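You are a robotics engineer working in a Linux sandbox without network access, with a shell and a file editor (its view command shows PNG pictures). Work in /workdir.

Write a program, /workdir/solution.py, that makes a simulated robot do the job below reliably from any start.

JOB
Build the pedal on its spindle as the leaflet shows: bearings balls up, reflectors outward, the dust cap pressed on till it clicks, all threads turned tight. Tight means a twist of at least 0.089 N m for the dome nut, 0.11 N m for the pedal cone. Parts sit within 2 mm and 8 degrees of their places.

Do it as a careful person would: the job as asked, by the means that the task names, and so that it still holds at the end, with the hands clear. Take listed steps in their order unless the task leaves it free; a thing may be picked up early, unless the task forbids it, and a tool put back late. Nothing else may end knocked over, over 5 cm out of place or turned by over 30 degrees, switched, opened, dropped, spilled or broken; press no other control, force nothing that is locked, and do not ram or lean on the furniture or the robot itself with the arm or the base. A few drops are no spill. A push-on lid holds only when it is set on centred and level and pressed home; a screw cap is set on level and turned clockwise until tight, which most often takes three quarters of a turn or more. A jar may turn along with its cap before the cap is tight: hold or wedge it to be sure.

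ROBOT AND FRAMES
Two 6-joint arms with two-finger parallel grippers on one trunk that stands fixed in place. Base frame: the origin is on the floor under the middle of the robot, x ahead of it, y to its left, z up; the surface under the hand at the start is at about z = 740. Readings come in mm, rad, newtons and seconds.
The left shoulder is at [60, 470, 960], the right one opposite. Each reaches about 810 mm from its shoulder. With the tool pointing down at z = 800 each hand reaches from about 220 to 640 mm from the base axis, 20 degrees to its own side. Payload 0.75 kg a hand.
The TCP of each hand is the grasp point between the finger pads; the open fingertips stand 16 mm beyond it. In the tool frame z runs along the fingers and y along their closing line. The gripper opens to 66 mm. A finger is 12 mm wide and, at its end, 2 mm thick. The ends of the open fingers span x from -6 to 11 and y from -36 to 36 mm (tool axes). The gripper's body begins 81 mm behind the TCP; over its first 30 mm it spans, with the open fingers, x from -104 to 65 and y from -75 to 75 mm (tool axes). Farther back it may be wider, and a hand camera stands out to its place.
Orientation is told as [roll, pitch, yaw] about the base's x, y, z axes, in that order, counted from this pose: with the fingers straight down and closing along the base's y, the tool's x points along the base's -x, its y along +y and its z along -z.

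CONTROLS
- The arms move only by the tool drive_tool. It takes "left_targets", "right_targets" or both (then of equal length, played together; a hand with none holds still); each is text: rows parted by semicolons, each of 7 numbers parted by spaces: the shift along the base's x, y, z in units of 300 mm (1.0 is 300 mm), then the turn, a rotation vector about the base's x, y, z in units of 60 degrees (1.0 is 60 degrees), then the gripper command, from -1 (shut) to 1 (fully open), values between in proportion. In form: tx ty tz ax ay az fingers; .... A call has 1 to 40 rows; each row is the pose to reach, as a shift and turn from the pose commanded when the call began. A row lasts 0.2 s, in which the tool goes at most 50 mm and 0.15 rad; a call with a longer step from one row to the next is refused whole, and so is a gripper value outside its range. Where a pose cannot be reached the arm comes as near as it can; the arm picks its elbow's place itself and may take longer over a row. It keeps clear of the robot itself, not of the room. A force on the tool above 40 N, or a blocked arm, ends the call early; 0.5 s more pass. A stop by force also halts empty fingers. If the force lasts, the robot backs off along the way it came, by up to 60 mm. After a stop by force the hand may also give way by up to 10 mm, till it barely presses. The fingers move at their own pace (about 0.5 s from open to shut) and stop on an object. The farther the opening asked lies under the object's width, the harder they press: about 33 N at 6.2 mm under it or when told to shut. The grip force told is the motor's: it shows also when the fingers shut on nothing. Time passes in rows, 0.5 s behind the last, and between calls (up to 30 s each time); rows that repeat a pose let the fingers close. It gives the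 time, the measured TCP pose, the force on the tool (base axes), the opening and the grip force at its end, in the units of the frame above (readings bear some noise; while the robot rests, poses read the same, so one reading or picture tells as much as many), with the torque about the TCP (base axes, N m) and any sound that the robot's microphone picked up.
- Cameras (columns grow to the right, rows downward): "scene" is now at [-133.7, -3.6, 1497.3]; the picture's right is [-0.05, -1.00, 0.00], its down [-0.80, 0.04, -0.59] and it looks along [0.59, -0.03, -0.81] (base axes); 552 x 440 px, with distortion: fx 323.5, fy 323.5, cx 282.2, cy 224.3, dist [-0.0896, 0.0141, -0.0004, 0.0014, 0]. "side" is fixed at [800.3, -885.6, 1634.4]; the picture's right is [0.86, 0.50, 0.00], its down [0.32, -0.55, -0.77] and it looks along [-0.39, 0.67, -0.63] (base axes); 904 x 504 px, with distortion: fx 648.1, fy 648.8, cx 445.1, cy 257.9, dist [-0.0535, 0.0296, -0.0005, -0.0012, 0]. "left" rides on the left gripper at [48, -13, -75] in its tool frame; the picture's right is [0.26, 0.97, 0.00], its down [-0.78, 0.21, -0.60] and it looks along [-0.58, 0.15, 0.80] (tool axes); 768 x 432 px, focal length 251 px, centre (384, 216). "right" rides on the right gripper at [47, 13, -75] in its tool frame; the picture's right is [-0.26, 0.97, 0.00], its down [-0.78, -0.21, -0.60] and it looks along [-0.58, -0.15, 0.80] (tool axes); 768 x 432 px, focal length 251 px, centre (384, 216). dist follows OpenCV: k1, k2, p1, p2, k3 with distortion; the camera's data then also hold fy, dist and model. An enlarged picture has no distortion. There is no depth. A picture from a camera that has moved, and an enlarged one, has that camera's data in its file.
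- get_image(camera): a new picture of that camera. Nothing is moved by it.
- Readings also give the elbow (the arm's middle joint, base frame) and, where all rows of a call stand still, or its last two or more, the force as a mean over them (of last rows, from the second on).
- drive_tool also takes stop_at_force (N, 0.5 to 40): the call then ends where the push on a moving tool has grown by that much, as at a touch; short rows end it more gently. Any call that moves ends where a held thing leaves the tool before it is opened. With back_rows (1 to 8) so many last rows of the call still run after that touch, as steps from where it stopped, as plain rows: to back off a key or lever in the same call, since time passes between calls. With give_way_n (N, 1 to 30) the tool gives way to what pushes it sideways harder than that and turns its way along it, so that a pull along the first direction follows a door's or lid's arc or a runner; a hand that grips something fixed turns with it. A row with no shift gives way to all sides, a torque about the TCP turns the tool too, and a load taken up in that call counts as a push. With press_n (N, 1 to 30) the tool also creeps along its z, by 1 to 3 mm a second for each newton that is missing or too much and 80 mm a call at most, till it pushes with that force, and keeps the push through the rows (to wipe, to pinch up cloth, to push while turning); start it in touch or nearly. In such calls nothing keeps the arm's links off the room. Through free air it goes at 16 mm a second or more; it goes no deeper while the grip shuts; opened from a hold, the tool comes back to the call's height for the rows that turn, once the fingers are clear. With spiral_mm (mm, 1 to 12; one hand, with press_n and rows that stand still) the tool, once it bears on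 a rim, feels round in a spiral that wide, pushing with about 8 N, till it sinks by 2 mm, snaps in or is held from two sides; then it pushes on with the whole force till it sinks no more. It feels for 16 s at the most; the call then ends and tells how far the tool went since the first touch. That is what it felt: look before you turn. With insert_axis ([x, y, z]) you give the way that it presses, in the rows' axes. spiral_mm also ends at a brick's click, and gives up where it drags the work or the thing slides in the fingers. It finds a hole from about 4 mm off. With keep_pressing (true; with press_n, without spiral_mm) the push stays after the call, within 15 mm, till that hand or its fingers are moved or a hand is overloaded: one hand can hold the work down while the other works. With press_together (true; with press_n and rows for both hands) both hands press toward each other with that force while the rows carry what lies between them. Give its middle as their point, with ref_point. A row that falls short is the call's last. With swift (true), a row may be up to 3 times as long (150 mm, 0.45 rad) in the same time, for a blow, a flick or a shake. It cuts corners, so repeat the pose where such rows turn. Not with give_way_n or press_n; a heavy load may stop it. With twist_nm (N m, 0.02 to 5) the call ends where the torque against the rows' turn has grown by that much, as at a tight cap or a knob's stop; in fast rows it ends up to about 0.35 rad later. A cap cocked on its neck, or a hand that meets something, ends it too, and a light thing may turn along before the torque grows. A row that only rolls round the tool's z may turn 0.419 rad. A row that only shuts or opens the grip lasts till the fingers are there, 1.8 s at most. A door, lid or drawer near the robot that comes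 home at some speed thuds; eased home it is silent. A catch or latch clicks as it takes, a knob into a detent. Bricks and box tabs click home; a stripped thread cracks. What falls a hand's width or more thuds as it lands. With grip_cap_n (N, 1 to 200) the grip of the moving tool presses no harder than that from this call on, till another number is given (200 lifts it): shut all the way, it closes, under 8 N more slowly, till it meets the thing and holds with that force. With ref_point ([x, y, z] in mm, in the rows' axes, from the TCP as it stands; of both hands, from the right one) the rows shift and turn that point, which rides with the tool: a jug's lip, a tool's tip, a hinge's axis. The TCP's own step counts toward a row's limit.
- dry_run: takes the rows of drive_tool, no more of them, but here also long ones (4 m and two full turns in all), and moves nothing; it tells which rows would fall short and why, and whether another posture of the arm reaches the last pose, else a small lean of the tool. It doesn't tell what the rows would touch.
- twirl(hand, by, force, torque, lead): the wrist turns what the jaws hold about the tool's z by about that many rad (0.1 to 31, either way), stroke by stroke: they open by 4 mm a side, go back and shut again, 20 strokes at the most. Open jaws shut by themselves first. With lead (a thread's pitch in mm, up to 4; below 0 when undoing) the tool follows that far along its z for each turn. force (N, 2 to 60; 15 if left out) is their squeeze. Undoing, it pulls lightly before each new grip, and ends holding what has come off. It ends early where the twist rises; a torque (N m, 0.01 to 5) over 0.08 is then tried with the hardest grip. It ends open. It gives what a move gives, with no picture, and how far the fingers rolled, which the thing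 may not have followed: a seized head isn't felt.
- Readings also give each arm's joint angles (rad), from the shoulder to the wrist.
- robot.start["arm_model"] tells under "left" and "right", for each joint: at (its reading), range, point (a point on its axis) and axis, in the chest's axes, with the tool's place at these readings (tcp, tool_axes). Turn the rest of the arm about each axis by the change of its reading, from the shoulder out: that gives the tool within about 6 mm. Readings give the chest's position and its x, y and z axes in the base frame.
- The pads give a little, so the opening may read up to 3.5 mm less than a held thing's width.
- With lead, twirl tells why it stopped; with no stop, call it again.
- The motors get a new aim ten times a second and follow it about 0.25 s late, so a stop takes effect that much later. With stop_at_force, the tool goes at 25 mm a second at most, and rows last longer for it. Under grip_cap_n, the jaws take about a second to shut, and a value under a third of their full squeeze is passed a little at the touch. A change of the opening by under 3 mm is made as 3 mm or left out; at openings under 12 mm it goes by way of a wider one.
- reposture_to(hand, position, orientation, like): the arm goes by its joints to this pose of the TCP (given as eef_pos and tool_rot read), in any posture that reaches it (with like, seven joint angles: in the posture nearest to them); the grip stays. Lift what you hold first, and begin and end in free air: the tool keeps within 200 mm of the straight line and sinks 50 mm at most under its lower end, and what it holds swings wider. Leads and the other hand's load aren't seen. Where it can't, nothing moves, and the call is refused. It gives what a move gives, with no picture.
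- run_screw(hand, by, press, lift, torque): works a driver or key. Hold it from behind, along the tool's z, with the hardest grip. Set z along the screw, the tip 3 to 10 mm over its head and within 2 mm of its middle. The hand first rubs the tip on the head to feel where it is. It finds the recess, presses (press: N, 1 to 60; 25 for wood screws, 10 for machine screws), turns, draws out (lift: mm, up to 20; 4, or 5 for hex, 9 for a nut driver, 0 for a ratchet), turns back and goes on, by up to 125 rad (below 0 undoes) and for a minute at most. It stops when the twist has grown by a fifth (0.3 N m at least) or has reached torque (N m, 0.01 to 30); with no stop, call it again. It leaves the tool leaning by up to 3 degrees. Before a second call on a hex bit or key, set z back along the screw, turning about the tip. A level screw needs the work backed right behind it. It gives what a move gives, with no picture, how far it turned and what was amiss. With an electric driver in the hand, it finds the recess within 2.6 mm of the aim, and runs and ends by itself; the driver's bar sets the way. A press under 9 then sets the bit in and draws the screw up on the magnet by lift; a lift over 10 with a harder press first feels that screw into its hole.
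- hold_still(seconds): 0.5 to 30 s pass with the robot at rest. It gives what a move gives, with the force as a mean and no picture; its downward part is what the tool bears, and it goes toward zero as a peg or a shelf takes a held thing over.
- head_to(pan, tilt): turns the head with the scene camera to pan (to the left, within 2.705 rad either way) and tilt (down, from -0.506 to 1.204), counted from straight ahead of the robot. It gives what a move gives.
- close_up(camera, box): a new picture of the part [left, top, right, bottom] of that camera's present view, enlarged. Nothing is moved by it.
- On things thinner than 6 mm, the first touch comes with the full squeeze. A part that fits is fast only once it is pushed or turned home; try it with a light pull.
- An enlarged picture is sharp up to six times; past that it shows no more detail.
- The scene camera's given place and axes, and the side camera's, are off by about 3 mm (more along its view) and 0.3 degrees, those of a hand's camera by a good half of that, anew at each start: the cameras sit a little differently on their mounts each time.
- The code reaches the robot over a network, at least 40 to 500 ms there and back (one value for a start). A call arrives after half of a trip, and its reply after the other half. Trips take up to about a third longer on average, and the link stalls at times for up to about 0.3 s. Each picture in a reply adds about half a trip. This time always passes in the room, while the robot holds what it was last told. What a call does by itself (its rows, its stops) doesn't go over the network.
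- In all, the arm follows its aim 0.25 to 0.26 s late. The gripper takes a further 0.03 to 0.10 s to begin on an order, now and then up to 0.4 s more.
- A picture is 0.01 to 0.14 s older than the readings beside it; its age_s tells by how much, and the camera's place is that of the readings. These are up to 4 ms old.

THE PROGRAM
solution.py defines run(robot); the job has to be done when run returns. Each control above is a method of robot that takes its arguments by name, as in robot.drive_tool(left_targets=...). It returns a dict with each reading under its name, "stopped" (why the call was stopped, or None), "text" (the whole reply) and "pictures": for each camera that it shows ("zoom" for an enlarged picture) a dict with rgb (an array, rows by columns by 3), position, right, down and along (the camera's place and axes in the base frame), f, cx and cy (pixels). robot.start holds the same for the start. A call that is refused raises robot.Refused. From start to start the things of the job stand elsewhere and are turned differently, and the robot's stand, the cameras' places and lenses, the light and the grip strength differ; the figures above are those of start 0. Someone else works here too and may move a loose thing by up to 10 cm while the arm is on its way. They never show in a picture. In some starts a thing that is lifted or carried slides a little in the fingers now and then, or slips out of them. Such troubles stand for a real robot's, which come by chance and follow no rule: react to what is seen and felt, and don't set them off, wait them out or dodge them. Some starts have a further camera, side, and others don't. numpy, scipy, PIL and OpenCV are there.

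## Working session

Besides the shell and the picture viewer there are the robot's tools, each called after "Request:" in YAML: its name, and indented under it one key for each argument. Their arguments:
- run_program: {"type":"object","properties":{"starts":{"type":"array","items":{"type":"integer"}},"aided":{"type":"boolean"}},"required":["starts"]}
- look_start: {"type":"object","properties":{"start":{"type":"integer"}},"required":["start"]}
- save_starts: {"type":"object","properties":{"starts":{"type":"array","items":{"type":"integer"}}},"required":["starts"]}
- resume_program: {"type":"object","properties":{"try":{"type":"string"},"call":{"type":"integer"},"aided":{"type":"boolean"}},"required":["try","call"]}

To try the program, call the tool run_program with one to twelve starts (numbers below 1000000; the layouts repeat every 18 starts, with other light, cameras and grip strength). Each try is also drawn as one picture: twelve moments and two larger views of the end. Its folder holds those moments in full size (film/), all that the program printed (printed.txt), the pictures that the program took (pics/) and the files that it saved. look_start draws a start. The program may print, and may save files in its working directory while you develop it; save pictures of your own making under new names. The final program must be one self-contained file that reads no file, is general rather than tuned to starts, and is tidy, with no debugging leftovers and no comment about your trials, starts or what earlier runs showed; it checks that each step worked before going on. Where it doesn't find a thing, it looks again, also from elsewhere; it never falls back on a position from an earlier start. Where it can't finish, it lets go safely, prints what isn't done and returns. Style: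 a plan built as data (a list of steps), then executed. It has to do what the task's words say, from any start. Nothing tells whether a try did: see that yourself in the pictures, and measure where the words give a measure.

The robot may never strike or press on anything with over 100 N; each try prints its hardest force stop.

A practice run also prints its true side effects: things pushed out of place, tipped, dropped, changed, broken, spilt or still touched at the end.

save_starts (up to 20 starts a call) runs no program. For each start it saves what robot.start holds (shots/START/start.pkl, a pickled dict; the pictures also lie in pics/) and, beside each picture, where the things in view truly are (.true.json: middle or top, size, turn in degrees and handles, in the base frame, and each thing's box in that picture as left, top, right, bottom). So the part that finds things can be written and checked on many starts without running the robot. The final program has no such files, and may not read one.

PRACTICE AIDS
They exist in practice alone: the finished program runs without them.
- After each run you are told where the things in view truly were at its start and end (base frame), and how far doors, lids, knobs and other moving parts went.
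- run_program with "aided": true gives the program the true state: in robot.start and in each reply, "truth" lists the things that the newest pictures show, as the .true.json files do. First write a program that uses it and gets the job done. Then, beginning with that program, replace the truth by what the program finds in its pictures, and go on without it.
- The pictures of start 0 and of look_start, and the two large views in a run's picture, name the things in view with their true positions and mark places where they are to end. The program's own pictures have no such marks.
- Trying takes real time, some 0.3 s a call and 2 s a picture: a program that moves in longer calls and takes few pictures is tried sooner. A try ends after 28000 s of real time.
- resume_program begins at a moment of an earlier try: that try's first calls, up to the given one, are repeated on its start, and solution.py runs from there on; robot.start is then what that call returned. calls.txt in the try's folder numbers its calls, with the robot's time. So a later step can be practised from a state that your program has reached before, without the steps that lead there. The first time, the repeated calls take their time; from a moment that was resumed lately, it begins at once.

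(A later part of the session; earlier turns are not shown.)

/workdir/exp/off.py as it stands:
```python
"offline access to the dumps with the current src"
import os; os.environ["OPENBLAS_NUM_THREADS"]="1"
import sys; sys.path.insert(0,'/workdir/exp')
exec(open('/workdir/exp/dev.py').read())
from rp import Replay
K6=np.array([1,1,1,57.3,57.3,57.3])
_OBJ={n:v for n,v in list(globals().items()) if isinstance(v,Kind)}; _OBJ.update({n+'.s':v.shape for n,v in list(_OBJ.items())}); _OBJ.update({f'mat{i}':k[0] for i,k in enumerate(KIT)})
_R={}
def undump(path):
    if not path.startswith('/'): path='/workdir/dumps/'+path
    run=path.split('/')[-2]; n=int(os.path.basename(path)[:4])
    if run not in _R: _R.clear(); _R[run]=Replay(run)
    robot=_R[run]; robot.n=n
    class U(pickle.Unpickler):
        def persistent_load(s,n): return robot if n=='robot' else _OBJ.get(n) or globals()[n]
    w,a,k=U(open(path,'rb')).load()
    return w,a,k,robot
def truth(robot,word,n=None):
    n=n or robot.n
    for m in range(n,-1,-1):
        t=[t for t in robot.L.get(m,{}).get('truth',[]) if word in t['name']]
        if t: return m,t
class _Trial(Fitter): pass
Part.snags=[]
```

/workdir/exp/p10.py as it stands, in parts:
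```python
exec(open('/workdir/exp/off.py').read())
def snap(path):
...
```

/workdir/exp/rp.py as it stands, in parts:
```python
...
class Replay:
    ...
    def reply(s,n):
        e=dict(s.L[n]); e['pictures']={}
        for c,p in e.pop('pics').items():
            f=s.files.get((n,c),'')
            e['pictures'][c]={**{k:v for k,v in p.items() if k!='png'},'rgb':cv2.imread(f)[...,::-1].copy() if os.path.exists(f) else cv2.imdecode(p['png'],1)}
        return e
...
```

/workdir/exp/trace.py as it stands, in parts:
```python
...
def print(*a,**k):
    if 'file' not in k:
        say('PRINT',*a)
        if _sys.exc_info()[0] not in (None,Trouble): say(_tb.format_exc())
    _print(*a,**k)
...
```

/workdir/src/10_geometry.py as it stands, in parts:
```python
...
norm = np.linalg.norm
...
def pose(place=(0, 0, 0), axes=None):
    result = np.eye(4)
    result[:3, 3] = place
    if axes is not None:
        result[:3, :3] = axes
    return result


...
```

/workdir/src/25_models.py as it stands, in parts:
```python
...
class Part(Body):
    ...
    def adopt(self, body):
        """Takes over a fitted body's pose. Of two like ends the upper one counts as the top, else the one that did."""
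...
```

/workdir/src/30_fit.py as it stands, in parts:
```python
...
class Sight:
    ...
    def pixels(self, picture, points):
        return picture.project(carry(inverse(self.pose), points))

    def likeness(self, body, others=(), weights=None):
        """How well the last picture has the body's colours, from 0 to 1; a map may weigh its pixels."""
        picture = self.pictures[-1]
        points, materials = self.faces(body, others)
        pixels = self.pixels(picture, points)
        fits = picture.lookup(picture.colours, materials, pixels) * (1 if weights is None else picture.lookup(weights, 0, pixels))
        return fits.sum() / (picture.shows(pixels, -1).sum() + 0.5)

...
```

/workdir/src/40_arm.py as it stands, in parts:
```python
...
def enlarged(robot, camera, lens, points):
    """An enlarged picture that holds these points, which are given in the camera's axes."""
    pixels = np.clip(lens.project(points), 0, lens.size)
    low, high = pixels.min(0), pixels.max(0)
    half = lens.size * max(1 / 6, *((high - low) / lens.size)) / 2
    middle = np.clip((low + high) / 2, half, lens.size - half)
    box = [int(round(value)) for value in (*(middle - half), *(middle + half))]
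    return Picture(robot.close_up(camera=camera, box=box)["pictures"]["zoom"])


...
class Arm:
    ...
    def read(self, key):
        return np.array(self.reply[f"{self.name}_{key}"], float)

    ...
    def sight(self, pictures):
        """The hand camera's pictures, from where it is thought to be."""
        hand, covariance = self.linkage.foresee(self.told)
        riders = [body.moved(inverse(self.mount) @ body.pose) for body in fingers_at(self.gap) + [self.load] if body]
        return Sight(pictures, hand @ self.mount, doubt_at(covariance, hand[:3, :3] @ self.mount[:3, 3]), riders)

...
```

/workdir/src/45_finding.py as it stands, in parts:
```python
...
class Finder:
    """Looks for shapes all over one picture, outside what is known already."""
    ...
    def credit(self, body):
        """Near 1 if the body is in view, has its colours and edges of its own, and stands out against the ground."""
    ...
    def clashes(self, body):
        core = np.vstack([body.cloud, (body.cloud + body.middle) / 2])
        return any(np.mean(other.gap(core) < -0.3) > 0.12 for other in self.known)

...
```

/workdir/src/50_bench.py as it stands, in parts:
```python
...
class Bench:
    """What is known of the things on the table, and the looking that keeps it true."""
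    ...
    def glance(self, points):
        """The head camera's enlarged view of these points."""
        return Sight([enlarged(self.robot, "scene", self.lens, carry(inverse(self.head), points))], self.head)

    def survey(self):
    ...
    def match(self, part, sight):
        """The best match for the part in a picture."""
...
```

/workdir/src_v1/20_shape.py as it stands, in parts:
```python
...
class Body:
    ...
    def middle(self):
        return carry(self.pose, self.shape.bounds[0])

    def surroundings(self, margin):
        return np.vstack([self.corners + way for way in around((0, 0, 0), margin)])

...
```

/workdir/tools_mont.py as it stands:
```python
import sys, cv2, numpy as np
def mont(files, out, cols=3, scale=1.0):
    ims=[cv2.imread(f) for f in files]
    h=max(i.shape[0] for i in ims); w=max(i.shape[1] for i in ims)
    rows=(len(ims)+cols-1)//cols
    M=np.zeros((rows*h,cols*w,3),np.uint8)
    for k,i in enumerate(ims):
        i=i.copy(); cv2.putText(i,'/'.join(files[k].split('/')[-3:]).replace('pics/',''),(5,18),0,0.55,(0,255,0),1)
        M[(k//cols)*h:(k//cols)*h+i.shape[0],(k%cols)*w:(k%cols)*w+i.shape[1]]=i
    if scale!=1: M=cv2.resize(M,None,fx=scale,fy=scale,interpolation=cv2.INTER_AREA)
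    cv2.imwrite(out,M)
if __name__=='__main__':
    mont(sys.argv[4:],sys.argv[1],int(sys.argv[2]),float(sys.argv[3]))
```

```bash
cd /workdir && cat src/25_models.py
```

```text
# ---------------------------------------------------------------- the kit

WOOD, RED, GREEN, BLUE, BRASS, AMBER, GLOSS, PALE, BLACK, STEEL = range(10)
# Log brightness, red over green and green over blue against the table's wood; then how far each strays.
MATERIALS = np.array([
    [0.00, 0.00, 0.00, 0.30, 0.05, 0.05], [-0.38, 0.45, -0.15, 0.35, 0.10, 0.08],
    [-0.40, -0.30, -0.14, 0.35, 0.08, 0.07], [-0.26, -0.59, -0.70, 0.40, 0.20, 0.20],
    [-0.50, 0.24, 0.35, 0.45, 0.16, 0.25], [-0.55, 0.41, 0.75, 0.40, 0.13, 0.25],
    [-0.10, 0.30, 0.50, 0.45, 0.19, 0.60], [0.00, -0.09, -0.19, 0.45, 0.08, 0.06],
    [-1.25, -0.07, -0.20, 0.55, 0.12, 0.10], [-0.35, -0.03, -0.15, 0.50, 0.11, 0.07]], np.float32)
TABLE = 740.0
MAT = np.array([249.6, 189.6, 9.0])
STUD_OFFSET = 32.0
LEDGES = (21.8, 42.0, 45.0, 111.0, 114.0)
THREAD_PITCH = 1.0


def mat_shape(pegs, stands):
    """A mat with its pegs (x, y, radius, height) and stands (x, y, length, width, height), about the middle of its top."""
    shape = Shape(7.0).prism(rectangle(0, 0, *MAT[:2]), -MAT[2], 0, 1.0, (0.3, 0, 1)).coat(RED, 120)
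    for x, y, radius, height in pegs:
        shape.lathe(x, y, [(radius, 0), (radius, height - 0.8), (radius - 0.8, height)], (0.15, 0.2, 0))
    for *outline, height in stands:
        shape.prism(rectangle(*outline), 0, height, 0, (0.3, 0, 0.5))
    return shape


def small_mat_shape():
    pegs = [(-92, -3, 2.5, 5), (-42, -3, 2.5, 5), (80, -3, 3.6, 5.5), (-60, 57, 11, 3.7)]
    shape = mat_shape(pegs, [(45, 55, 10, 19, 12), (93, 55, 10, 19, 12)])
    for x, y, radius in ((-92, -62, 8), (-35, -62, 8), (20, -3, 8), (25, -62, 5), (80, -62, 5)):
        shape.drum(x, y, 0, 8, radius).drum(x, y, 8, 11, radius / 2)
    return shape.ring_patch(-92, -62, 11.3, 9, BLUE, count=30)


def large_mat_shape():
    pegs = [(28, -45, 2.6, 15.5), (92, -45, 2.6, 15.5), (40, 55, 4.5, 15.5)]
    shape = mat_shape(pegs, [(-62, 55, 80, 25.5, 10)]).solid(rectangle(-66, -45, 80, 25.5), 0, 10)
    return shape.ring_patch(-86, -45, 13, 6, PALE).ring_patch(-46, -45, 13, 6, PALE)


def platform_shape():
    """The front of the robot's own platform."""
    return Shape(12.0).prism(rectangle(83, 0, 200, 1300), 780, 834)


def guard_shape():
    """The space over the platform that the robot keeps its grippers out of."""
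    return Shape(12.0).solid(rectangle(108, 0, 100, 1300), 834, 890)


def leaflet_shape(width=408.0, length=303.0, lean=30.0):
    """A board that leans back toward +x from the middle of its foot."""
    corners = np.array([(0, y, z + length / 2) for y, z in rectangle(0, 0, width, length)]) @ ry(lean * DEG).T
    shape, front = Shape(10.0).hull(np.vstack([corners, corners * (1, 1.07, 1) + (4, 0, 0)])), ry(lean * DEG) @ (-1, 0, 0)
    for a, b in zip(corners, np.roll(corners, 1, 0)):
        shape.line(a, b, front, front)
    return shape.coat(PALE, 200)


def jig_shape(length=130.0, width=96.0, height=21.8, label=(-39.0, 62.5, 11.3), cradle=(32.0, 12.0, 40.2), bed=42.0, lip=(3.6, 46.7),
              collar=(10.6, 33.7), shaft=(4.95, 115.0), tip=(4.0, 2.95, 129.0)):
    shape = Shape(4.0).prism(rectangle(0, 0, length, width), 0, height, 1.5, (0.2, 0.5, 1)).coat(GREEN, 100)
    shape.prism(rectangle(0, *label), height, height, 0, (0, 0, 1), solid=False)
    shape.patch([(x, label[0], height) for x in (-28, -25, -22, 22, 25, 28)], UP, PALE)
    for x in (-cradle[0], cradle[0]):
        shape.prism(rectangle(x, 0, *cradle[1:]), height, bed, 0.8, (0.3, 0.7, 1))
        for side in (-1, 1):
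            shape.prism(rectangle(x, side * (cradle[2] - lip[0]) / 2, cradle[1], lip[0]), bed - 1, lip[1], 0.8, (0, 0.3, 0.7))
    shape.lathe(0, 0, [(collar[0], collar[1] - 3.5), collar], (0, 1.5))
    return shape.lathe(0, 0, [(shaft[0], collar[1]), shaft, (tip[0], shaft[1] + 1), (tip[0], tip[2] - 1), tip[1:]], (0.5, 0, 0, 0.5, 1))


def seal_shape(radius=12.0, hole=5.3, height=3.0, bevel=0.4):
    shape = Shape(2.0).lathe(0, 0, [(radius - bevel, 0), (radius, bevel), (radius, height - bevel), (radius - bevel, height)], (0, 1, 1, 0.3))
    return shape.circle(0, 0, height - bevel + 0.3, hole).ring_patch(0, 0, height, 9, BLUE)


def bearing_shape(radius=10.43, hole=5.2, cage=3.65):
    shape = Shape(2.0).lathe(0, 0, [(radius, 0), (radius, cage)], (0.7, 1))
    return shape.circle(0, 0, cage, hole, weight=1.5).ring_patch(0, 0, cage / 2, radius, BRASS, 0).ring_patch(0, 0, cage, radius - 0.5, BRASS)


def washer_shape(radius=7.96, hole=3.39, height=1.6):
    return Shape(1.5).lathe(0, 0, [(radius, 0), (radius, height)], (0.1, 1)).circle(0, 0, height, hole).ring_patch(0, 0, height, 5.7, PALE)


def nut_shape(corner=7.55, hexagon=7.95, dome=6.22, centre=7.7):
    shape = Shape(1.5).prism(polygon(0, 0, corner, 6, np.pi / 6), 0, hexagon, 0, (0.7, 0.5, 1)).ring_patch(0, 0, centre + 0.77 * dome, 0.64 * dome, BRASS, 50)
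    shape.ring_patch(0, 0, hexagon / 2, 0.87 * corner, BRASS, 0, 6)
    return shape.ball(0, 0, centre, dome, hexagon).drum(0, 0, hexagon, centre + 0.5 * dome, 0.87 * dome).drum(0, 0, hexagon, centre + 0.85 * dome, 0.55 * dome)


def cone_shape(radius=10.7, face=10.25, hole=4.28, height=9.2, bevel=0.67):
    shape = Shape(1.8).lathe(0, 0, [(face, 0), (radius, bevel), (radius, height - bevel), (face, height)], (0.6, 1, 1, 0.6))
    shape.circle(0, 0, height, hole, weight=2).circle(0, 0, 0, hole, (-90, -90), 2)
    return shape.ring_patch(0, 0, height, 7.2, STEEL).ring_patch(0, 0, 0, 7.2, STEEL, -90).ring_patch(0, 0, height / 2, radius, STEEL, 0, 24)


def cap_shape(radius=14.74, face=12.76, side=17.0, height=19.0):
    shape = Shape(2.0).lathe(0, 0, [(radius, 0), (radius, side), (face, height)], (0.7, 1, 0.7))
    return shape.ring_patch(0, 0, height, 9, BLACK).ring_patch(0, 0, side / 2, radius, BLACK, 0)


def barrel_shape(radius=8.94, hole=5.4, height=66.0, bevel=0.45, mouth=0.8):
    shape = Shape(2.0).lathe(0, 0, [(radius, 0), (radius, height - bevel), (radius - bevel, height)], (0.7, 2, 0))
    shape.solids.pop()
    for z in (6, 24, 42, 60):
        shape.ring_patch(0, 0, z, radius, STEEL, 0)
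    return shape.circle(0, 0, height - mouth, hole, weight=2).ring_patch(0, 0, height, 7.3, PALE)


def block_shape(back=-11.0, front=13.9, width=24.0, height=66.0, hole=3.34, slot=(7.07, 12.0, 14.1), mouth=9.6):
    """Its origin is under the hole, and its slot faces +x."""
    w, (floor, lip, s), m = width / 2, slot, mouth / 2
    half = [(back, -w), (front, -w), (front, -m), (lip, -m), (lip, -s / 2), (floor, -s / 2)]
    shape = Shape(2.0).prism(rectangle((back + front) / 2, 0, front - back, width), 0, height, 0, (1.5, 0.3, 0)).coat(BLACK)
    shape.solids.clear()
    shape.solid(rectangle((back + floor) / 2, 0, floor - back, width), 0, height)
    for side in (-1, 1):
        shape.solid(rectangle((back + front) / 2, side * (w + s / 2) / 2, front - back, w - s / 2), 0, height)
        shape.solid(rectangle((lip + front) / 2, side * (w + m) / 2, front - lip, w - m), 0, height)
    shape.prism(half + [(x, -y) for x, y in half[::-1]], height, height, 0, (0, 0, 1.3), solid=False)
    return shape.circle(0, 0, height, hole, weight=1.5)


def reflector_shape(thickness=3.85, width=12.7, height=60.0):
    shape, across = Shape(2.0).prism(rectangle(0, 0, thickness, width), 0, height, 0, (2.5, 0.4, 2)).coat(AMBER), range(-4, 5, 2)
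    return shape.patch([(0, y, 0) for y in across], -UP, GLOSS).patch([(0, y, height) for y in across], UP, GLOSS)


def strip_shape(straight, radius, thickness, hole):
    """The round-ended strip of both end plates."""
    shape = Shape(2.5)
    for z, slopes, up in ((0, (-90, 0), -UP), (thickness, (0, 90), UP)):
        for side in (-1, 1):
            shape.line((-straight, side * radius, z), (straight, side * radius, z), (0, side, 0), up, weight=1 if z else 0.3)
            shape.circle(side * straight, 0, z, radius, slopes, 1 if z else 0.3, (-90 * side, -90 * side + 180))
        shape.circle(0, 0, z, hole, (slopes[0] + slopes[1],) * 2, 1.5)
    ends = [[side * straight, 0] + radius * heading(a - side * np.pi / 2)[:2] for side in (1, -1) for a in np.linspace(0, np.pi, 7)]
    return shape.solid(ends, 0, thickness).coat(STEEL)


def studded_plate_shape(straight=31.9, radius=15.7, thickness=3.0, hole=5.26, offset=32.0, stud=2.95, face=2.0, height=80.6, tab=(32.0, 13.7, 14.0, 2.0, 6.5)):
    shape = strip_shape(straight, radius, thickness, hole)
    for side in (-1, 1):
        shape.lathe(side * offset, 0, [(stud, thickness), (stud, height - 0.8), (face, height)], (0.3, 0.5, 0.7))
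        for z in (20, 45, 70):
            shape.ring_patch(side * offset, 0, z, stud, STEEL, 0, 8)
        for edge in (-1, 1):
            shape.prism(rectangle(side * tab[0], edge * tab[1], *tab[2:4]), thickness, tab[4], 0, (0, 0, 0.3))
    return shape


def outer_plate_shape(straight=31.9, radius=15.7, thickness=3.0, hole=5.26, offset=32.0, eye=3.25, cup=(12.6, 11.0, 6.7)):
    shape = strip_shape(straight, radius, thickness, hole)
    for side in (-1, 1):
        shape.circle(side * offset, 0, thickness, eye, weight=1.5)
    outside, inside = (polygon(0, 0, reach, 8) for reach in (cup[0] + 0.5, cup[1] + 0.8))
    for k in range(8):
        shape.solid([outside[k - 1], outside[k], inside[k], inside[k - 1]], thickness, 8.0)
    return shape.circle(0, 0, cup[2], cup[0], weight=0.4).circle(0, 0, cup[2], cup[1], weight=0.4).circle(0, 0, thickness, cup[0], (0, 0), 0.4)


def finger_shape(side):
    """One finger in the tool's axes, as it stands when the gripper is shut."""
    def spots(*rows):
        return np.array(rows, float) * [1, side, 1]

    end = spots((-1.25, -0.13, 16.6), (8.6, -0.03, 17.05), (8.6, 2.4, 16.0), (-1.25, 2.0, 16.0))
    knee = spots((-22.45, 5.76, -43), (20.55, 5.76, -43), (20.55, 27.8, -43), (-22.45, 27.8, -43))
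    root = spots(*itertools.product((-26, 30), (7, 30), (-53, -82)))
    shape = Shape(1.5).hull(np.vstack([end, knee])).hull(np.vstack([knee, root])).line(end[0], end[1], -UP, weight=3)
    for k in (0, 2):
        shape.line(end[k], 0.4 * end[k] + 0.6 * knee[k], -UP)
    return shape


def gripper_shape():
    """The gripper without its fingers, in the tool's axes: rail, housing, camera, wrist and palm."""
    shape = Shape(10.0)
    for x0, x1, width, low, high in ((-38, 38, 150, -111, -81), (-106, 0, 52, -165, -81), (36, 66, 50, -100, -71), (-30, 30, 74, -230, -111), (-22, 22, 44, -81, -77)):
        shape.solid(rectangle((x0 + x1) / 2, 0, x1 - x0, width), low, high)
    return shape


@dataclass(eq=False)
class Grip:
    """A way to hold a part, told in its own axes."""
    point: tuple            # where the pads meet it
    width: float
    depth: float = 1.0      # how far beyond that point the fingertips must reach at least
    period: float = 0.0     # the fingers close along y turned by the phase and any number of periods; 0 is any turn
    phase: float = 0.0
    cost: float = 0.0
    fits: bool = True       # whether the part can go on the pedal when held so
    cant: float = 0.0       # how far the closing line is off level


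@dataclass(eq=False)
class Kind:
    name: str
    shape: Shape
    grips: list
    period: float = 0.0         # the turn after which it looks the same; 0 if it is round
    sides: tuple = ()           # how it can lie other than upright
    tip: float = 40 * DEG       # from this tilt it falls upright
    reversible: bool = False    # whether both ends look alike
    threaded: bool = False
    tight: bool = False         # whether it must be pressed home
    tries: int = 0              # after so many at the spindle's shoulder it is let go to find its own way
    squeeze: float = 9.0        # how far under its width the fingers are told to shut
    drop: float = 8.0           # how far above its seat it may be let go
    mouth: tuple = ()           # points in an opening that only its top has, and points beside it
    top: tuple = None           # the height at which the fingertips press it home, and their opening

    @property
    def radius(self):
        return norm(self.shape.corners[:, :2], axis=1).max()

    def settled(self, axes):
        """How it comes to rest when it is let go turned so."""
        ups = [rz(yaw) @ rest[2] for rest in (np.eye(3), *self.sides) for yaw in np.arange(0, WHOLE - 0.01, self.period or DEG)]
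        return swing(axes @ max(ups, key=lambda up: up @ axes[2]), UP) @ axes


WHOLE, HALF, QUARTER, SIXTH = 2 * np.pi, np.pi, np.pi / 2, np.pi / 3
JIG = Kind("jig", jig_shape(), [Grip((0, 0, 28.5), 21.2, 3.0)], HALF)
SEAL = Kind("seal", seal_shape(), [Grip((0, 0, 1.5), 24.0, 0.5)], reversible=True, tries=2, top=(3.0, 13.5))
BEARING = Kind("bearing", bearing_shape(), [Grip((0, 0, 2.0), 20.9)], tight=True, tries=1, top=(5.2, 13.0))
STUDDED_PLATE = Kind(
    "studded plate", studded_plate_shape(),
    [Grip((0, 0, 1.5), 31.4, 0.5, HALF, cost=3.0)]
    + [Grip((x, 0, 62.0), 5.9, period=HALF, phase=QUARTER) for x in (-STUD_OFFSET, STUD_OFFSET)],
    HALF, sides=(rx(99 * DEG),), tip=28 * DEG, top=(3.0, 16.0))
BARREL = Kind(
    "barrel", barrel_shape(), [Grip((0, 0, 55.0), 17.9), Grip((0, 0, 33.0), 17.9, fits=False)],
    sides=(rx(QUARTER),), tip=0, reversible=True, tries=5, squeeze=3.5, top=(66.0, 13.0))
BLOCK = Kind(
    "tread block", block_shape(),
    [Grip((0, 0, 55.0), 24.0, period=HALF), Grip((0, 0, 33.0), 24.0, period=HALF, fits=False)]
    + [Grip((1.45, 0, z), 24.9, period=HALF, phase=QUARTER, cost=1.0, fits=False) for z in (55.0, 33.0)],
    WHOLE, sides=tuple(rx(QUARTER) @ rz(k * QUARTER) for k in range(4)), tip=0, squeeze=3.5, top=(66.0, 14.0),
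    mouth=tuple(list(itertools.product((8, 9.5, 11), across, (66,))) for across in ((-6, -3, 0, 3, 6), (-10.5, -8.5, 8.5, 10.5))))
REFLECTOR = Kind(
    "reflector", reflector_shape(),
    [Grip((0, 0, 53.0), 12.7, period=HALF), Grip((0, 0, 53.0), 3.85, period=HALF, phase=QUARTER, cost=2.0),
     Grip((0, 0, 30.0), 12.7, period=HALF, fits=False)],
    HALF, sides=(ry(QUARTER),), tip=0, reversible=True, squeeze=3.5, drop=17, top=(60.0, 3.0))
OUTER_PLATE = Kind(
    "outer plate", outer_plate_shape(),
    [Grip((0, 0, 1.5), 31.4, 0.5, HALF, cost=abs(side), cant=side * 7 * DEG) for side in (0, -1, 1)], HALF, top=(8.0, 22.0))
WASHER = Kind("washer", washer_shape(), [Grip((0, 0, 1.6), 15.9)], reversible=True, top=(1.6, 9.5))
NUT = Kind(
    "dome nut", nut_shape(),
    [Grip((0, 0, 6.4), 13.1, 2.5, SIXTH, QUARTER), Grip((0, 0, 4.5), 15.1, 2.5, SIXTH, cost=3.0, fits=False)],
    SIXTH, sides=(ry(QUARTER),), tip=25 * DEG, threaded=True)
CONE = Kind("cone", cone_shape(), [Grip((0, 0, 6.0), 21.4, 2.0)], sides=(rx(QUARTER),), reversible=True, threaded=True)
CAP = Kind("dust cap", cap_shape(), [Grip((0, 0, 9.0), 29.5)], squeeze=4.5, top=(19.0, 12.5))

# What each mat holds, the most striking first, with the places of the posts that some parts are kept on.
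KIT = [
    (large_mat_shape(), [(BLOCK, []), (BLOCK, []), (OUTER_PLATE, [(-66, -45, 10)]), (STUDDED_PLATE, []), (BARREL, [])]),
    (small_mat_shape(), [(REFLECTOR, [(45, 55, 0)]), (REFLECTOR, [(93, 55, 0)]), (SEAL, [(-92, -62, 8.3)]),
                         (BEARING, [(-35, -62, 8.3)]), (BEARING, [(20, -3, 8.3)]), (WASHER, [(25, -62, 8.8)]),
                         (WASHER, [(80, -62, 8.8)]), (CAP, []), (NUT, []), (NUT, []), (CONE, [])])]


@dataclass(eq=False)
class Part(Body):
    kind: Kind = None
    perches: list = field(default_factory=list)
    snags: list = field(default_factory=list)       # the hand's poses at the mishaps with it
    found: bool = False
    handled: bool = False       # whether it may have fallen anywhere
    seat: np.ndarray = None     # its pose on the jig, once it is fitted
    inverted: bool = False      # whether the end that counts as its top has proved to be its bottom

    @property
    def lying(self):
        return self.pose[2, 2] < 0.5

    def swap_ends(self):
        middle = pose(self.shape.bounds[0])
        self.pose = self.pose @ middle @ pose(axes=rx(HALF)) @ inverse(middle)

    def note_ends(self, inverted):
        """Notes what is known of its ends. If it lies on its side, the other end can count as its top at once."""
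        self.inverted = inverted and not self.lying
        if inverted and self.lying:
            self.swap_ends()

    def adopt(self, body):
        """Takes over a fitted body's pose. Of two like ends the upper one counts as the top, else the one that did."""
        top = UP if abs(body.pose[2, 2]) > 0.3 else self.pose[:3, 2]
        self.pose, self.spread, self.support, self.found = body.pose, body.spread, body.support, True
        if self.kind.reversible and body.pose[:3, 2] @ top < 0:
            self.swap_ends()
```

```bash
cd /workdir && cat src/30_fit.py
```

```text
# ---------------------------------------------------------------- fitting shapes to pictures

class Picture:
    """An undistorted picture with maps of its edges."""

    def __init__(self, data):
        self.rgb, self.f, self.centre = data["rgb"], data["f"], np.array([data["cx"], data["cy"]])
        self.size = np.array(self.rgb.shape[1::-1])
        u, _, vt = np.linalg.svd(np.array([data["right"], data["down"], data["along"]]).T)
        self.told = pose(data["position"], u @ vt)
        self.light = np.log(self.rgb.astype(np.float32) + 20)
        self.tensor = self._tensor(self.light, 1.1)
        self.responses = {}

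    @staticmethod
    def _tensor(light, blur):
        smooth = cv2.GaussianBlur(light, (0, 0), blur)
        gx, gy = (cv2.Sobel(smooth, cv2.CV_32F, i, 1 - i, scale=1 / 8) for i in (1, 0))
        return np.dstack([(gx * gx).sum(2), (gx * gy).sum(2), (gy * gy).sum(2)])

    @staticmethod
    def _strength(tensor, nx, ny):
        """The contrast of edges whose normal is near (nx, ny)."""
        across = tensor[..., 0] * nx * nx + 2 * tensor[..., 1] * nx * ny + tensor[..., 2] * ny * ny
        along = tensor[..., 0] + tensor[..., 2] - across
        return np.sqrt(np.maximum(across - 5 * along, 0))

    @cached_property
    def colours(self):
        """For each material, how well each pixel fits it, from 0 to 1; a rim of zeros is added."""
        features = self.light @ np.float32([[1 / 3, 1, 0], [1 / 3, -1, 1], [1 / 3, 0, -1]]) - np.float32([5.05, 0.15, 0.25])
        wood = features[np.all(abs(features) < (0.7, 0.15, 0.14), axis=2)]
        features -= np.median(np.vstack([wood[::9], np.zeros((500, 3))]), axis=0)
        odds = np.array([np.exp(-0.5 * np.sum(((features - m[:3]) / m[3:]) ** 2, 2)) for m in MATERIALS])
        rivals = odds[WOOD] + odds[RED] + 0.02
        return np.pad([odd / (rivals + odd * (material > RED)) for material, odd in enumerate(odds)], ((0, 0), (1, 1), (1, 1)))

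    def lookup(self, maps, layers, pixels, shrink=1):
        """Values at these pixels in maps that have a rim and may be shrunken."""
        spots = np.clip((pixels + 0.5) / shrink + 1, 0, np.array(maps.shape[:0:-1]) - 1).astype(int)
        return maps[layers, spots[..., 1], spots[..., 0]]

    def project(self, points):
        """Pixels of points in the camera's axes."""
        return self.f * points[..., :2] / np.maximum(points[..., 2:], 1e-3) + self.centre

    def shows(self, pixels, margin=3):
        return np.all((pixels > margin) & (pixels < self.size - 1 - margin), axis=-1)

    def crossings(self, pixels, normals, reach, keep=5):
        """Offsets along the normals, and clearness from 0 to 1, of the best edges near each pixel."""
        offsets = np.arange(-reach - 1, reach + 2, dtype=float)
        tangents = normals[:, ::-1] * [1, -1]
        tensor = 0
        for aside in (-2, 0, 2):
            spots = (pixels + aside * tangents)[:, None] + offsets[:, None] * normals[:, None]
            tensor = tensor + cv2.remap(self.tensor, spots.astype(np.float32), None, cv2.INTER_LINEAR) / 3
        profile = self._strength(tensor, normals[:, :1], normals[:, 1:])
        before, here, after = profile[:, :-2], profile[:, 1:-1], profile[:, 2:]
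        clear = np.where((here > before) & (here >= after), here ** 2 / (here ** 2 + 0.03 ** 2), 0)
        fine = offsets[1:-1] + np.clip(0.5 * (after - before) / np.maximum(2 * here - before - after, 1e-6), -0.5, 0.5)
        best = np.argsort(-clear * np.exp(-0.5 * (fine / reach) ** 2), axis=1)[:, :keep]
        return np.take_along_axis(fine, best, 1), np.take_along_axis(clear, best, 1)

    def response(self, shrink):
        """For eight directions, how much an edge near each pixel of a shrunken picture stands out."""
        if shrink not in self.responses:
            small = cv2.resize(self.light, None, fx=1 / shrink, fy=1 / shrink, interpolation=cv2.INTER_AREA)
            tensor, layers = self._tensor(small, 0.8), []
            for angle in np.arange(8) * np.pi / 8:
                strength = self._strength(tensor, float(np.cos(angle)), float(np.sin(angle)))
                clear = strength ** 2 / (strength ** 2 + (0.04 * shrink ** 0.5) ** 2)
                layers.append(cv2.GaussianBlur(clear, (0, 0), 0.8) - 0.5 * cv2.GaussianBlur(clear, (0, 0), 5))
            self.responses[shrink] = np.pad(layers, ((0, 0), (1, 1), (1, 1)))
        return self.responses[shrink]

    def edginess(self, pixels, normals, shrink):
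        directions = np.round(np.arctan2(normals[:, 1], normals[:, 0]) * 8 / np.pi).astype(int) % 8
        return self.lookup(self.response(shrink), directions, pixels, shrink)


@dataclass(eq=False)
class Sight:
    """Pictures taken from one camera pose, with the bodies that ride along and block the view."""
    pictures: list
    pose: np.ndarray
    spread: np.ndarray = None
    riders: list = field(default_factory=list)

    def samples(self, body, picture, others=()):
        """The body's edge samples in plain view: points, pixels, pixel normals and weights."""
        eye = self.pose[:3, 3]
        points, tangents, weights = body.shape.outline(carry(inverse(body.pose), eye))
        points, tangents = carry(body.pose, points), tangents @ body.pose[:3, :3].T
        back = inverse(self.pose)
        local = carry(back, points)
        pixels = picture.project(local)
        chosen = np.flatnonzero((weights > 0) & (local[:, 2] > 12) & picture.shows(pixels))
        chosen = chosen[~self.hidden(points[chosen], [body, *others])]
        along = picture.project(carry(back, points[chosen] + 0.1 * tangents[chosen])) - pixels[chosen]
        weights = weights[chosen] * np.minimum(1, norm(along, axis=1) * 10 * body.shape.step / 4)
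        return points[chosen], pixels[chosen], unit(along)[:, ::-1] * [1, -1], weights, chosen

    def faces(self, body, others=()):
        """The body's coloured samples in plain view, but for steel that mirrors the table: points and materials."""
        faces = body.shape.faces
        points, normals, materials = carry(body.pose, faces[:, :3]), faces[:, 3:6] @ body.pose[:3, :3].T, faces[:, 6].astype(int)
        rays = unit(self.pose[:3, 3] - points)
        facing = np.sum(rays * normals, 1)
        mirrors = (materials == STEEL) & (2 * facing * normals[:, 2] < rays[:, 2])
        chosen = (facing > 0.15) & ~mirrors & ~self.hidden(points, [body, *others])
        return points[chosen], materials[chosen]

    def pixels(self, picture, points):
        return picture.project(carry(inverse(self.pose), points))

    def likeness(self, body, others=(), weights=None):
        """How well the last picture has the body's colours, from 0 to 1; a map may weigh its pixels."""
        picture = self.pictures[-1]
        points, materials = self.faces(body, others)
        pixels = self.pixels(picture, points)
        fits = picture.lookup(picture.colours, materials, pixels) * (1 if weights is None else picture.lookup(weights, 0, pixels))
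        return fits.sum() / (picture.shows(pixels, -1).sum() + 0.5)

    def brightness(self, points, bodies):
        """The last picture's log brightness at those of the points that are in plain view."""
        picture = self.pictures[-1]
        pixels = self.pixels(picture, points)
        columns, rows = np.int32(pixels[picture.shows(pixels) & ~self.hidden(points, bodies)]).T
        return cv2.GaussianBlur(picture.light.mean(2), (0, 0), 2)[rows, columns]

    def hidden(self, points, bodies):
        hidden = np.zeros(len(points), bool)
        for body in {id(b): b for b in bodies}.values():
            hidden |= body.hides(points, self.pose[:3, 3])
        local = carry(inverse(self.pose), points)
        for rider in self.riders:
            hidden |= rider.hides(local, np.zeros(3))
        return hidden

    def pixel_rates(self, picture, points):
        """How the pixels of points move as the points move: N x 2 x 3."""
        local = carry(inverse(self.pose), points)
        axes = self.pose[:3, :3].T
        return picture.f / local[:, 2, None, None] * (axes[:2] - (local[:, :2] / local[:, 2:])[:, :, None] * axes[2])


def doubt(across, up, tilt, yaw):
    """The covariance of a pose that may be off by so many mm and degrees."""
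    return np.diag(np.maximum([across, across, up, tilt * DEG, tilt * DEG, yaw * DEG], 1e-4) ** 2)


def doubt_at(covariance, lever):
    """A pose's covariance, told for an origin that lies farther on by the lever."""
    shift = np.eye(6)
    shift[:3, 3:] = np.cross(lever, np.eye(3))
    return shift @ covariance @ shift.T


def twist_rates(rates, points, origin):
    """Extends rates by a point's shift to rates by a twist about the origin."""
    arms = (points - origin).reshape(len(points), *[1] * (rates.ndim - 2), 3)
    return np.concatenate([rates, np.cross(arms, rates)], -1)


def fit(sights, bodies, others=(), reaches=(12, 6, 3), priors=None, free=None):
    """Refines the sights and bodies that have a spread, and rates each body's support from 0 to 1.

    Returns the covariance of each of them.
    """
    free = free or [item for item in [*sights, *bodies] if item.spread is not None]
    column = {item: 6 * k for k, item in enumerate(free)}
    means = {item: (priors or {}).get(item, item.pose) for item in free}
    stiffness = block_diag(np.zeros((0, 0)), *[np.linalg.inv(item.spread) for item in free])
    everything = [*bodies, *others]
    system = stiffness
    for reach in reaches:
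        blocks = []
        for sight, (index, body) in itertools.product(sights, enumerate(bodies)):
            for picture in sight.pictures:
                points, pixels, normals, weights, _ = sight.samples(body, picture, everything)
                if len(points):
                    slopes = np.einsum("ni,nij->nj", normals, sight.pixel_rates(picture, points))
                    rows = np.zeros((len(points), len(stiffness)))
                    for item, sign in ((body, 1), (sight, -1)):
                        if item in column:
                            rows[:, column[item]:column[item] + 6] = sign * twist_rates(slopes, points, item.pose[:3, 3])
                    blocks.append((rows, weights, np.full(len(points), index), norm(slopes, axis=1), *picture.crossings(pixels, normals, reach)))
        if not blocks:
            for body in bodies:
                body.support = 0.0
            break
        rows, weights, owners, scales, offsets, clear = (np.concatenate(part) for part in zip(*blocks))
        drift = np.concatenate([difference(item.pose, means[item]) for item in free] + [np.zeros(0)])
        step = np.zeros(len(stiffness))
        for width in np.geomspace(reach / 2, max(reach / 5, 1.0), 6):
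            odds = clear * np.exp(-0.5 * ((offsets - (rows @ step)[:, None]) / width) ** 2)
            total = odds.sum(1) + 1e-9
            trust = weights * total / (total + 0.25) / (width ** 2 + (0.25 * scales) ** 2)
            system = rows.T @ (rows * trust[:, None]) + stiffness
            step = np.linalg.solve(system, rows.T @ (trust * (odds * offsets).sum(1) / total) - stiffness @ drift)
        for item, k in column.items():
            item.pose = nudged(item.pose, step[k:k + 6])
        match = (np.sqrt(clear) * np.exp(-0.5 * ((offsets - (rows @ step)[:, None]) / 1.8) ** 2)).max(1)
        for index, body in enumerate(bodies):
            mine = weights * (owners == index)
            body.support = float(mine @ match / (mine.sum() + 2))
    covariance = np.linalg.inv(system)
    return {item: covariance[k:k + 6, k:k + 6] for item, k in column.items()}


def search(sight, bodies, mover, others=(), count=2500, keep=3):
    """Likely poses of the mover, a body or the sight itself, within about twice its spread."""
    random = np.random.default_rng(0)
    origin, layers = mover.pose[:3, 3], []
    for picture in sight.pictures:
        found = [sight.samples(body, picture, [*bodies, *others])[:4] for body in bodies]
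        points, pixels, normals, weights = (np.concatenate(part) for part in zip(*found))
        if len(points) > 5:
            some = slice(None, None, 1 + len(points) // 260)
            rates = twist_rates(sight.pixel_rates(picture, points[some]), points[some], origin)
            layers.append((picture, pixels[some], rates * (-1 if mover is sight else 1), normals[some], weights[some]))
    if not layers:
        return [mover.pose]
    stiffness = np.linalg.inv(mover.spread)
    metric = sum(np.einsum("nij,nik->jk", rates, rates) / len(rates) for _, _, rates, _, _ in layers) / len(layers)
    travel = np.sqrt(np.trace(metric @ mover.spread))

    def rate(twists, shrink):
        total = -0.012 * np.sum(twists @ stiffness * twists, 1)
        for picture, pixels, rates, normals, weights in layers:
            spots = (pixels.ravel() + twists @ rates.reshape(-1, 6).T).reshape(len(twists), -1, 2)
            total = total + picture.edginess(spots, normals, shrink) @ weights / weights.sum() / len(layers)
        return total

    def distinct(twists, scores, number, apart):
        chosen = []
        for k in np.argsort(-scores)[:400]:
            if all((twists[k] - c) @ metric @ (twists[k] - c) > apart ** 2 for c in chosen):
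                chosen.append(twists[k])
                if len(chosen) == number:
                    break
        return np.array(chosen)

    shrink = 4 if travel > 30 else 2
    twists = 1.15 * random.normal(size=(count, 6)) @ np.linalg.cholesky(mover.spread).T
    twists[0] = 0
    for width in (2.5, 1.5, 0.9):
        seeds = distinct(twists, rate(twists, shrink), 12, 2.5 * shrink)
        jitter = np.linalg.cholesky(np.linalg.inv(metric / (0.6 * width * shrink) ** 2 + 4 * stiffness))
        twists = np.vstack([seeds, np.repeat(seeds, count // 30, 0) + random.normal(size=(len(seeds) * (count // 30), 6)) @ jitter.T])
    return [nudged(mover.pose, t) for t in distinct(twists, rate(twists, 2), keep, 2.5 * shrink)]


def settle_on(sight, bodies, mover, others=(), keep=3):
    """Puts the mover at the best of its likely poses, and tells the bodies' support there."""
    start, tried = mover.pose, []
    for candidate in search(sight, bodies, mover, others, keep=keep):
        mover.pose = candidate
        fit([sight], bodies, others, (8, 4, 3), {mover: start}, [mover])
        drift = difference(mover.pose, start)
        supports = [body.support for body in bodies]
        tried.append((np.mean(supports) - 0.003 * drift @ np.linalg.solve(mover.spread, drift), mover.pose, supports))
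    _, mover.pose, supports = max(tried, key=lambda outcome: outcome[0])
    for body, support in zip(bodies, supports):
        body.support = support
    return np.mean(supports)
```

```bash
cd /workdir/exp && cat > c1.py <<'EOF'
exec(open('/workdir/exp/off.py').read())
run=sys.argv[1]; word=sys.argv[2]
robot=Replay(run); b=Bench(robot)
Z=[n for n in range(45) if robot.L[n]['call']=='close_up' and robot.L[n]['kw']['camera']=='scene']
print([(n,robot.L[n]['kw']['box']) for n in Z])
robot.close_up=lambda camera,box: robot.reply(min(Z,key=lambda n:norm(np.subtract(robot.L[n]['kw']['box'],box))))
T=sum([robot.L[n].get('truth',[]) for n in range(8)],[])
print([t for t in T if word in t['name']][:2])
oref=Finder.refine
ON=[False]
def refine(s,shape,frame,pitch,askew=False):
    body=oref(s,shape,frame,pitch,askew)
    if ON[0]: print('  ',askew,frame[:3,3].round(0),frame[2,2].round(1),'->',body.middle.round(1),body.pose[2,2].round(2),'sup',round(body.support,2),'credit',round(s.credit(body),2),'like',round(s.sight.likeness(body,s.known,s.open),2),'clash',s.clashes(body))
    return body
Finder.refine=refine
def seek(b,part,sight):
    ON[0]=word in part.name
    body=b.match(part,sight); part.found=body.support>0.25
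    if ON[0]:
        print('wide',body.middle.round(1),body.support)
        s2=b.glance(body.surroundings(20)); b2=b.match(part,s2); print('close',b2.middle.round(1),b2.support)
        for k,s in enumerate((sight,s2)):
            pic=s.pictures[-1]; c=s.pixels(pic,body.middle[None])[0].astype(int); r=int(30*pic.f/900)
            im=cv2.resize(pic.rgb[max(0,c[1]-r):c[1]+r,max(0,c[0]-r):c[0]+r],(500,500),interpolation=cv2.INTER_CUBIC)
            cv2.imwrite(f'/workdir/v/c{k}.png',im[...,::-1])
    ON[0]=False
    if part.found: part.adopt(body)
Bench.seek=seek
b.survey()
EOF
time python3 c1.py 046_start118 cone; cd ..; python3 tools_mont.py v/m.png 2 1 v/c0.png v/c1.png
```

```text
[(5, [118, 57, 446, 319]), (6, [230, 185, 322, 259]), (7, [298, 194, 392, 269]), (8, [147, 194, 240, 269]), (9, [285, 168, 430, 284]), (10, [322, 189, 414, 262]), (11, [268, 208, 395, 310]), (12, [322, 189, 414, 262]), (13, [270, 158, 375, 242]), (14, [322, 189, 414, 263]), (15, [344, 200, 491, 317]), (16, [322, 189, 414, 262]), (17, [336, 152, 455, 247]), (18, [322, 189, 414, 262]), (19, [170, 209, 297, 310]), (20, [159, 198, 251, 271]), (21, [107, 167, 258, 287]), (22, [118, 57, 446, 319]), (40, [235, 206, 327, 279]), (41, [211, 189, 354, 304]), (42, [234, 202, 326, 275]), (43, [234, 202, 326, 275]), (44, [298, 194, 393, 269])]
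[{'name': 'pedal cone', 'centre': [426.0, -297.0, 753.0], 'size': [22.0, 21.0, 9.0], 'yaw': 16.0, 'tilt': 0, 'foot_top_z': [749.0, 758.0]}, {'name': 'pedal cone', 'centre': [426.0, -297.0, 753.0], 'size': [22.0, 21.0, 9.0], 'yaw': 16.0, 'tilt': 0, 'foot_top_z': [749.0, 758.0]}]
   False [ 428. -297.  749.] 1.0 -> [ 427.5 -298.   753.6] 1.0 sup 0.8 credit 0.94 like 0.92 clash True
   False [ 422. -297.  749.] 1.0 -> [ 427.5 -298.   753.6] 1.0 sup 0.79 credit 0.94 like 0.92 clash True
   False [ 428. -302.  749.] 1.0 -> [ 427.6 -298.1  753.6] 1.0 sup 0.79 credit 0.94 like 0.92 clash True
   False [ 433. -300.  749.] 1.0 -> [ 427.6 -298.1  753.6] 1.0 sup 0.8 credit 0.94 like 0.92 clash True
   False [ 518. -436.  740.] 1.0 -> [ 518.  -438.6  744.6] 1.0 sup 0.16 credit 0.44 like 0.22 clash False
   False [ 420. -292.  749.] 1.0 -> [ 427.4 -297.9  753.6] 1.0 sup 0.79 credit 0.94 like 0.92 clash True
   False [ 358. -236.  749.] 1.0 -> [ 359.5 -239.2  753.6] 1.0 sup 0.17 credit 0.32 like 0.03 clash True
   False [ 358. -289.  749.] 1.0 -> [ 359.6 -294.3  753.6] 1.0 sup 0.17 credit 0.31 like 0.03 clash True
   False [ 596. -150.  740.] 1.0 -> [ 592.5 -150.7  744.6] 1.0 sup 0.16 credit 0.56 like 0.37 clash False
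   False [ 428. -297.  749.] 1.0 -> [ 427.5 -298.   753.6] 1.0 sup 0.8 credit 0.94 like 0.92 clash True
   False [ 422. -297.  749.] 1.0 -> [ 427.5 -298.   753.6] 1.0 sup 0.79 credit 0.94 like 0.92 clash True
   False [ 428. -302.  749.] 1.0 -> [ 427.6 -298.1  753.6] 1.0 sup 0.79 credit 0.94 like 0.92 clash True
   False [ 433. -300.  749.] 1.0 -> [ 427.6 -298.1  753.6] 1.0 sup 0.8 credit 0.94 like 0.92 clash True
   False [ 518. -436.  740.] 1.0 -> [ 518.  -438.6  744.6] 1.0 sup 0.16 credit 0.44 like 0.22 clash False
   False [ 420. -292.  749.] 1.0 -> [ 427.4 -297.9  753.6] 1.0 sup 0.79 credit 0.94 like 0.92 clash True
   False [ 358. -236.  749.] 1.0 -> [ 359.5 -239.2  753.6] 1.0 sup 0.17 credit 0.32 like 0.03 clash True
   False [ 358. -289.  749.] 1.0 -> [ 359.6 -294.3  753.6] 1.0 sup 0.17 credit 0.31 like 0.03 clash True
   False [ 596. -150.  740.] 1.0 -> [ 592.5 -150.7  744.6] 1.0 sup 0.16 credit 0.56 like 0.37 clash False
   False [ 429. -299.  760.] 0.0 -> [ 423.6 -295.9  759.7] 0.0 sup 0.47 credit 0.92 like 0.88 clash False
   False [ 420. -296.  760.] 0.0 -> [ 423.7 -295.7  759.7] -0.0 sup 0.47 credit 0.92 like 0.88 clash False
   False [ 422. -293.  760.] 0.0 -> [ 423.6 -296.   759.7] -0.0 sup 0.48 credit 0.92 like 0.88 clash False
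   False [ 427. -301.  760.] 0.0 -> [ 423.4 -297.3  759.7] 0.0 sup 0.44 credit 0.92 like 0.88 clash False
wide [ 423.6 -296.   759.7] 0.4769851998791486
   False [ 428. -297.  749.] 1.0 -> [ 427.5 -298.1  753.6] 1.0 sup 0.83 credit 0.94 like 0.91 clash True
   False [ 422. -297.  749.] 1.0 -> [ 427.4 -298.1  753.6] 1.0 sup 0.83 credit 0.94 like 0.91 clash True
   False [ 428. -302.  749.] 1.0 -> [ 427.5 -298.1  753.6] 1.0 sup 0.83 credit 0.94 like 0.91 clash True
   False [ 433. -300.  749.] 1.0 -> [ 427.5 -298.1  753.6] 1.0 sup 0.83 credit 0.94 like 0.91 clash True
   False [ 518. -433.  740.] 1.0 -> [ 521.  -439.6  744.6] 1.0 sup 0.11 credit 0.3 like 0.06 clash False
   False [ 358. -236.  749.] 1.0 -> [ 359.  -239.5  753.6] 1.0 sup 0.14 credit 0.29 like 0.0 clash True
   False [ 358. -292.  749.] 1.0 -> [ 358.8 -294.6  753.6] 1.0 sup 0.15 credit 0.31 like 0.03 clash True
   False [ 422. -292.  749.] 1.0 -> [ 427.4 -298.1  753.6] 1.0 sup 0.83 credit 0.94 like 0.91 clash True
   False [ 524. -433.  740.] 1.0 -> [ 523.  -435.6  744.6] 1.0 sup 0.11 credit 0.36 like 0.16 clash False
   False [ 428. -297.  749.] 1.0 -> [ 427.5 -298.1  753.6] 1.0 sup 0.83 credit 0.94 like 0.91 clash True
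   False [ 422. -297.  749.] 1.0 -> [ 427.4 -298.1  753.6] 1.0 sup 0.83 credit 0.94 like 0.91 clash True
   False [ 428. -302.  749.] 1.0 -> [ 427.5 -298.1  753.6] 1.0 sup 0.83 credit 0.94 like 0.91 clash True
   False [ 433. -300.  749.] 1.0 -> [ 427.5 -298.1  753.6] 1.0 sup 0.83 credit 0.94 like 0.91 clash True
   False [ 518. -433.  740.] 1.0 -> [ 521.  -439.6  744.6] 1.0 sup 0.11 credit 0.3 like 0.06 clash False
   False [ 358. -236.  749.] 1.0 -> [ 359.  -239.5  753.6] 1.0 sup 0.14 credit 0.29 like 0.0 clash True
   False [ 358. -292.  749.] 1.0 -> [ 358.8 -294.6  753.6] 1.0 sup 0.15 credit 0.31 like 0.03 clash True
   False [ 422. -292.  749.] 1.0 -> [ 427.4 -298.1  753.6] 1.0 sup 0.83 credit 0.94 like 0.91 clash True
   False [ 524. -433.  740.] 1.0 -> [ 523.  -435.6  744.6] 1.0 sup 0.11 credit 0.36 like 0.16 clash False
   False [ 429. -296.  760.] 0.0 -> [ 430.5 -299.6  759.7] 0.0 sup 0.19 credit 0.3 like 0.0 clash False
   False [ 420. -296.  760.] 0.0 -> [ 430.5 -299.7  759.7] -0.0 sup 0.19 credit 0.3 like 0.0 clash False
   False [ 426. -300.  760.] 0.0 -> [ 430.4 -299.9  759.7] 0.0 sup 0.19 credit 0.3 like 0.0 clash False
   False [ 422. -293.  760.] 0.0 -> [ 430.4 -299.9  759.7] -0.0 sup 0.19 credit 0.3 like 0.0 clash False
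close [ 430.5 -299.7  759.7] 0.19439069810454693
real	0m20.014s
user	0m18.341s
sys	0m0.680s
```

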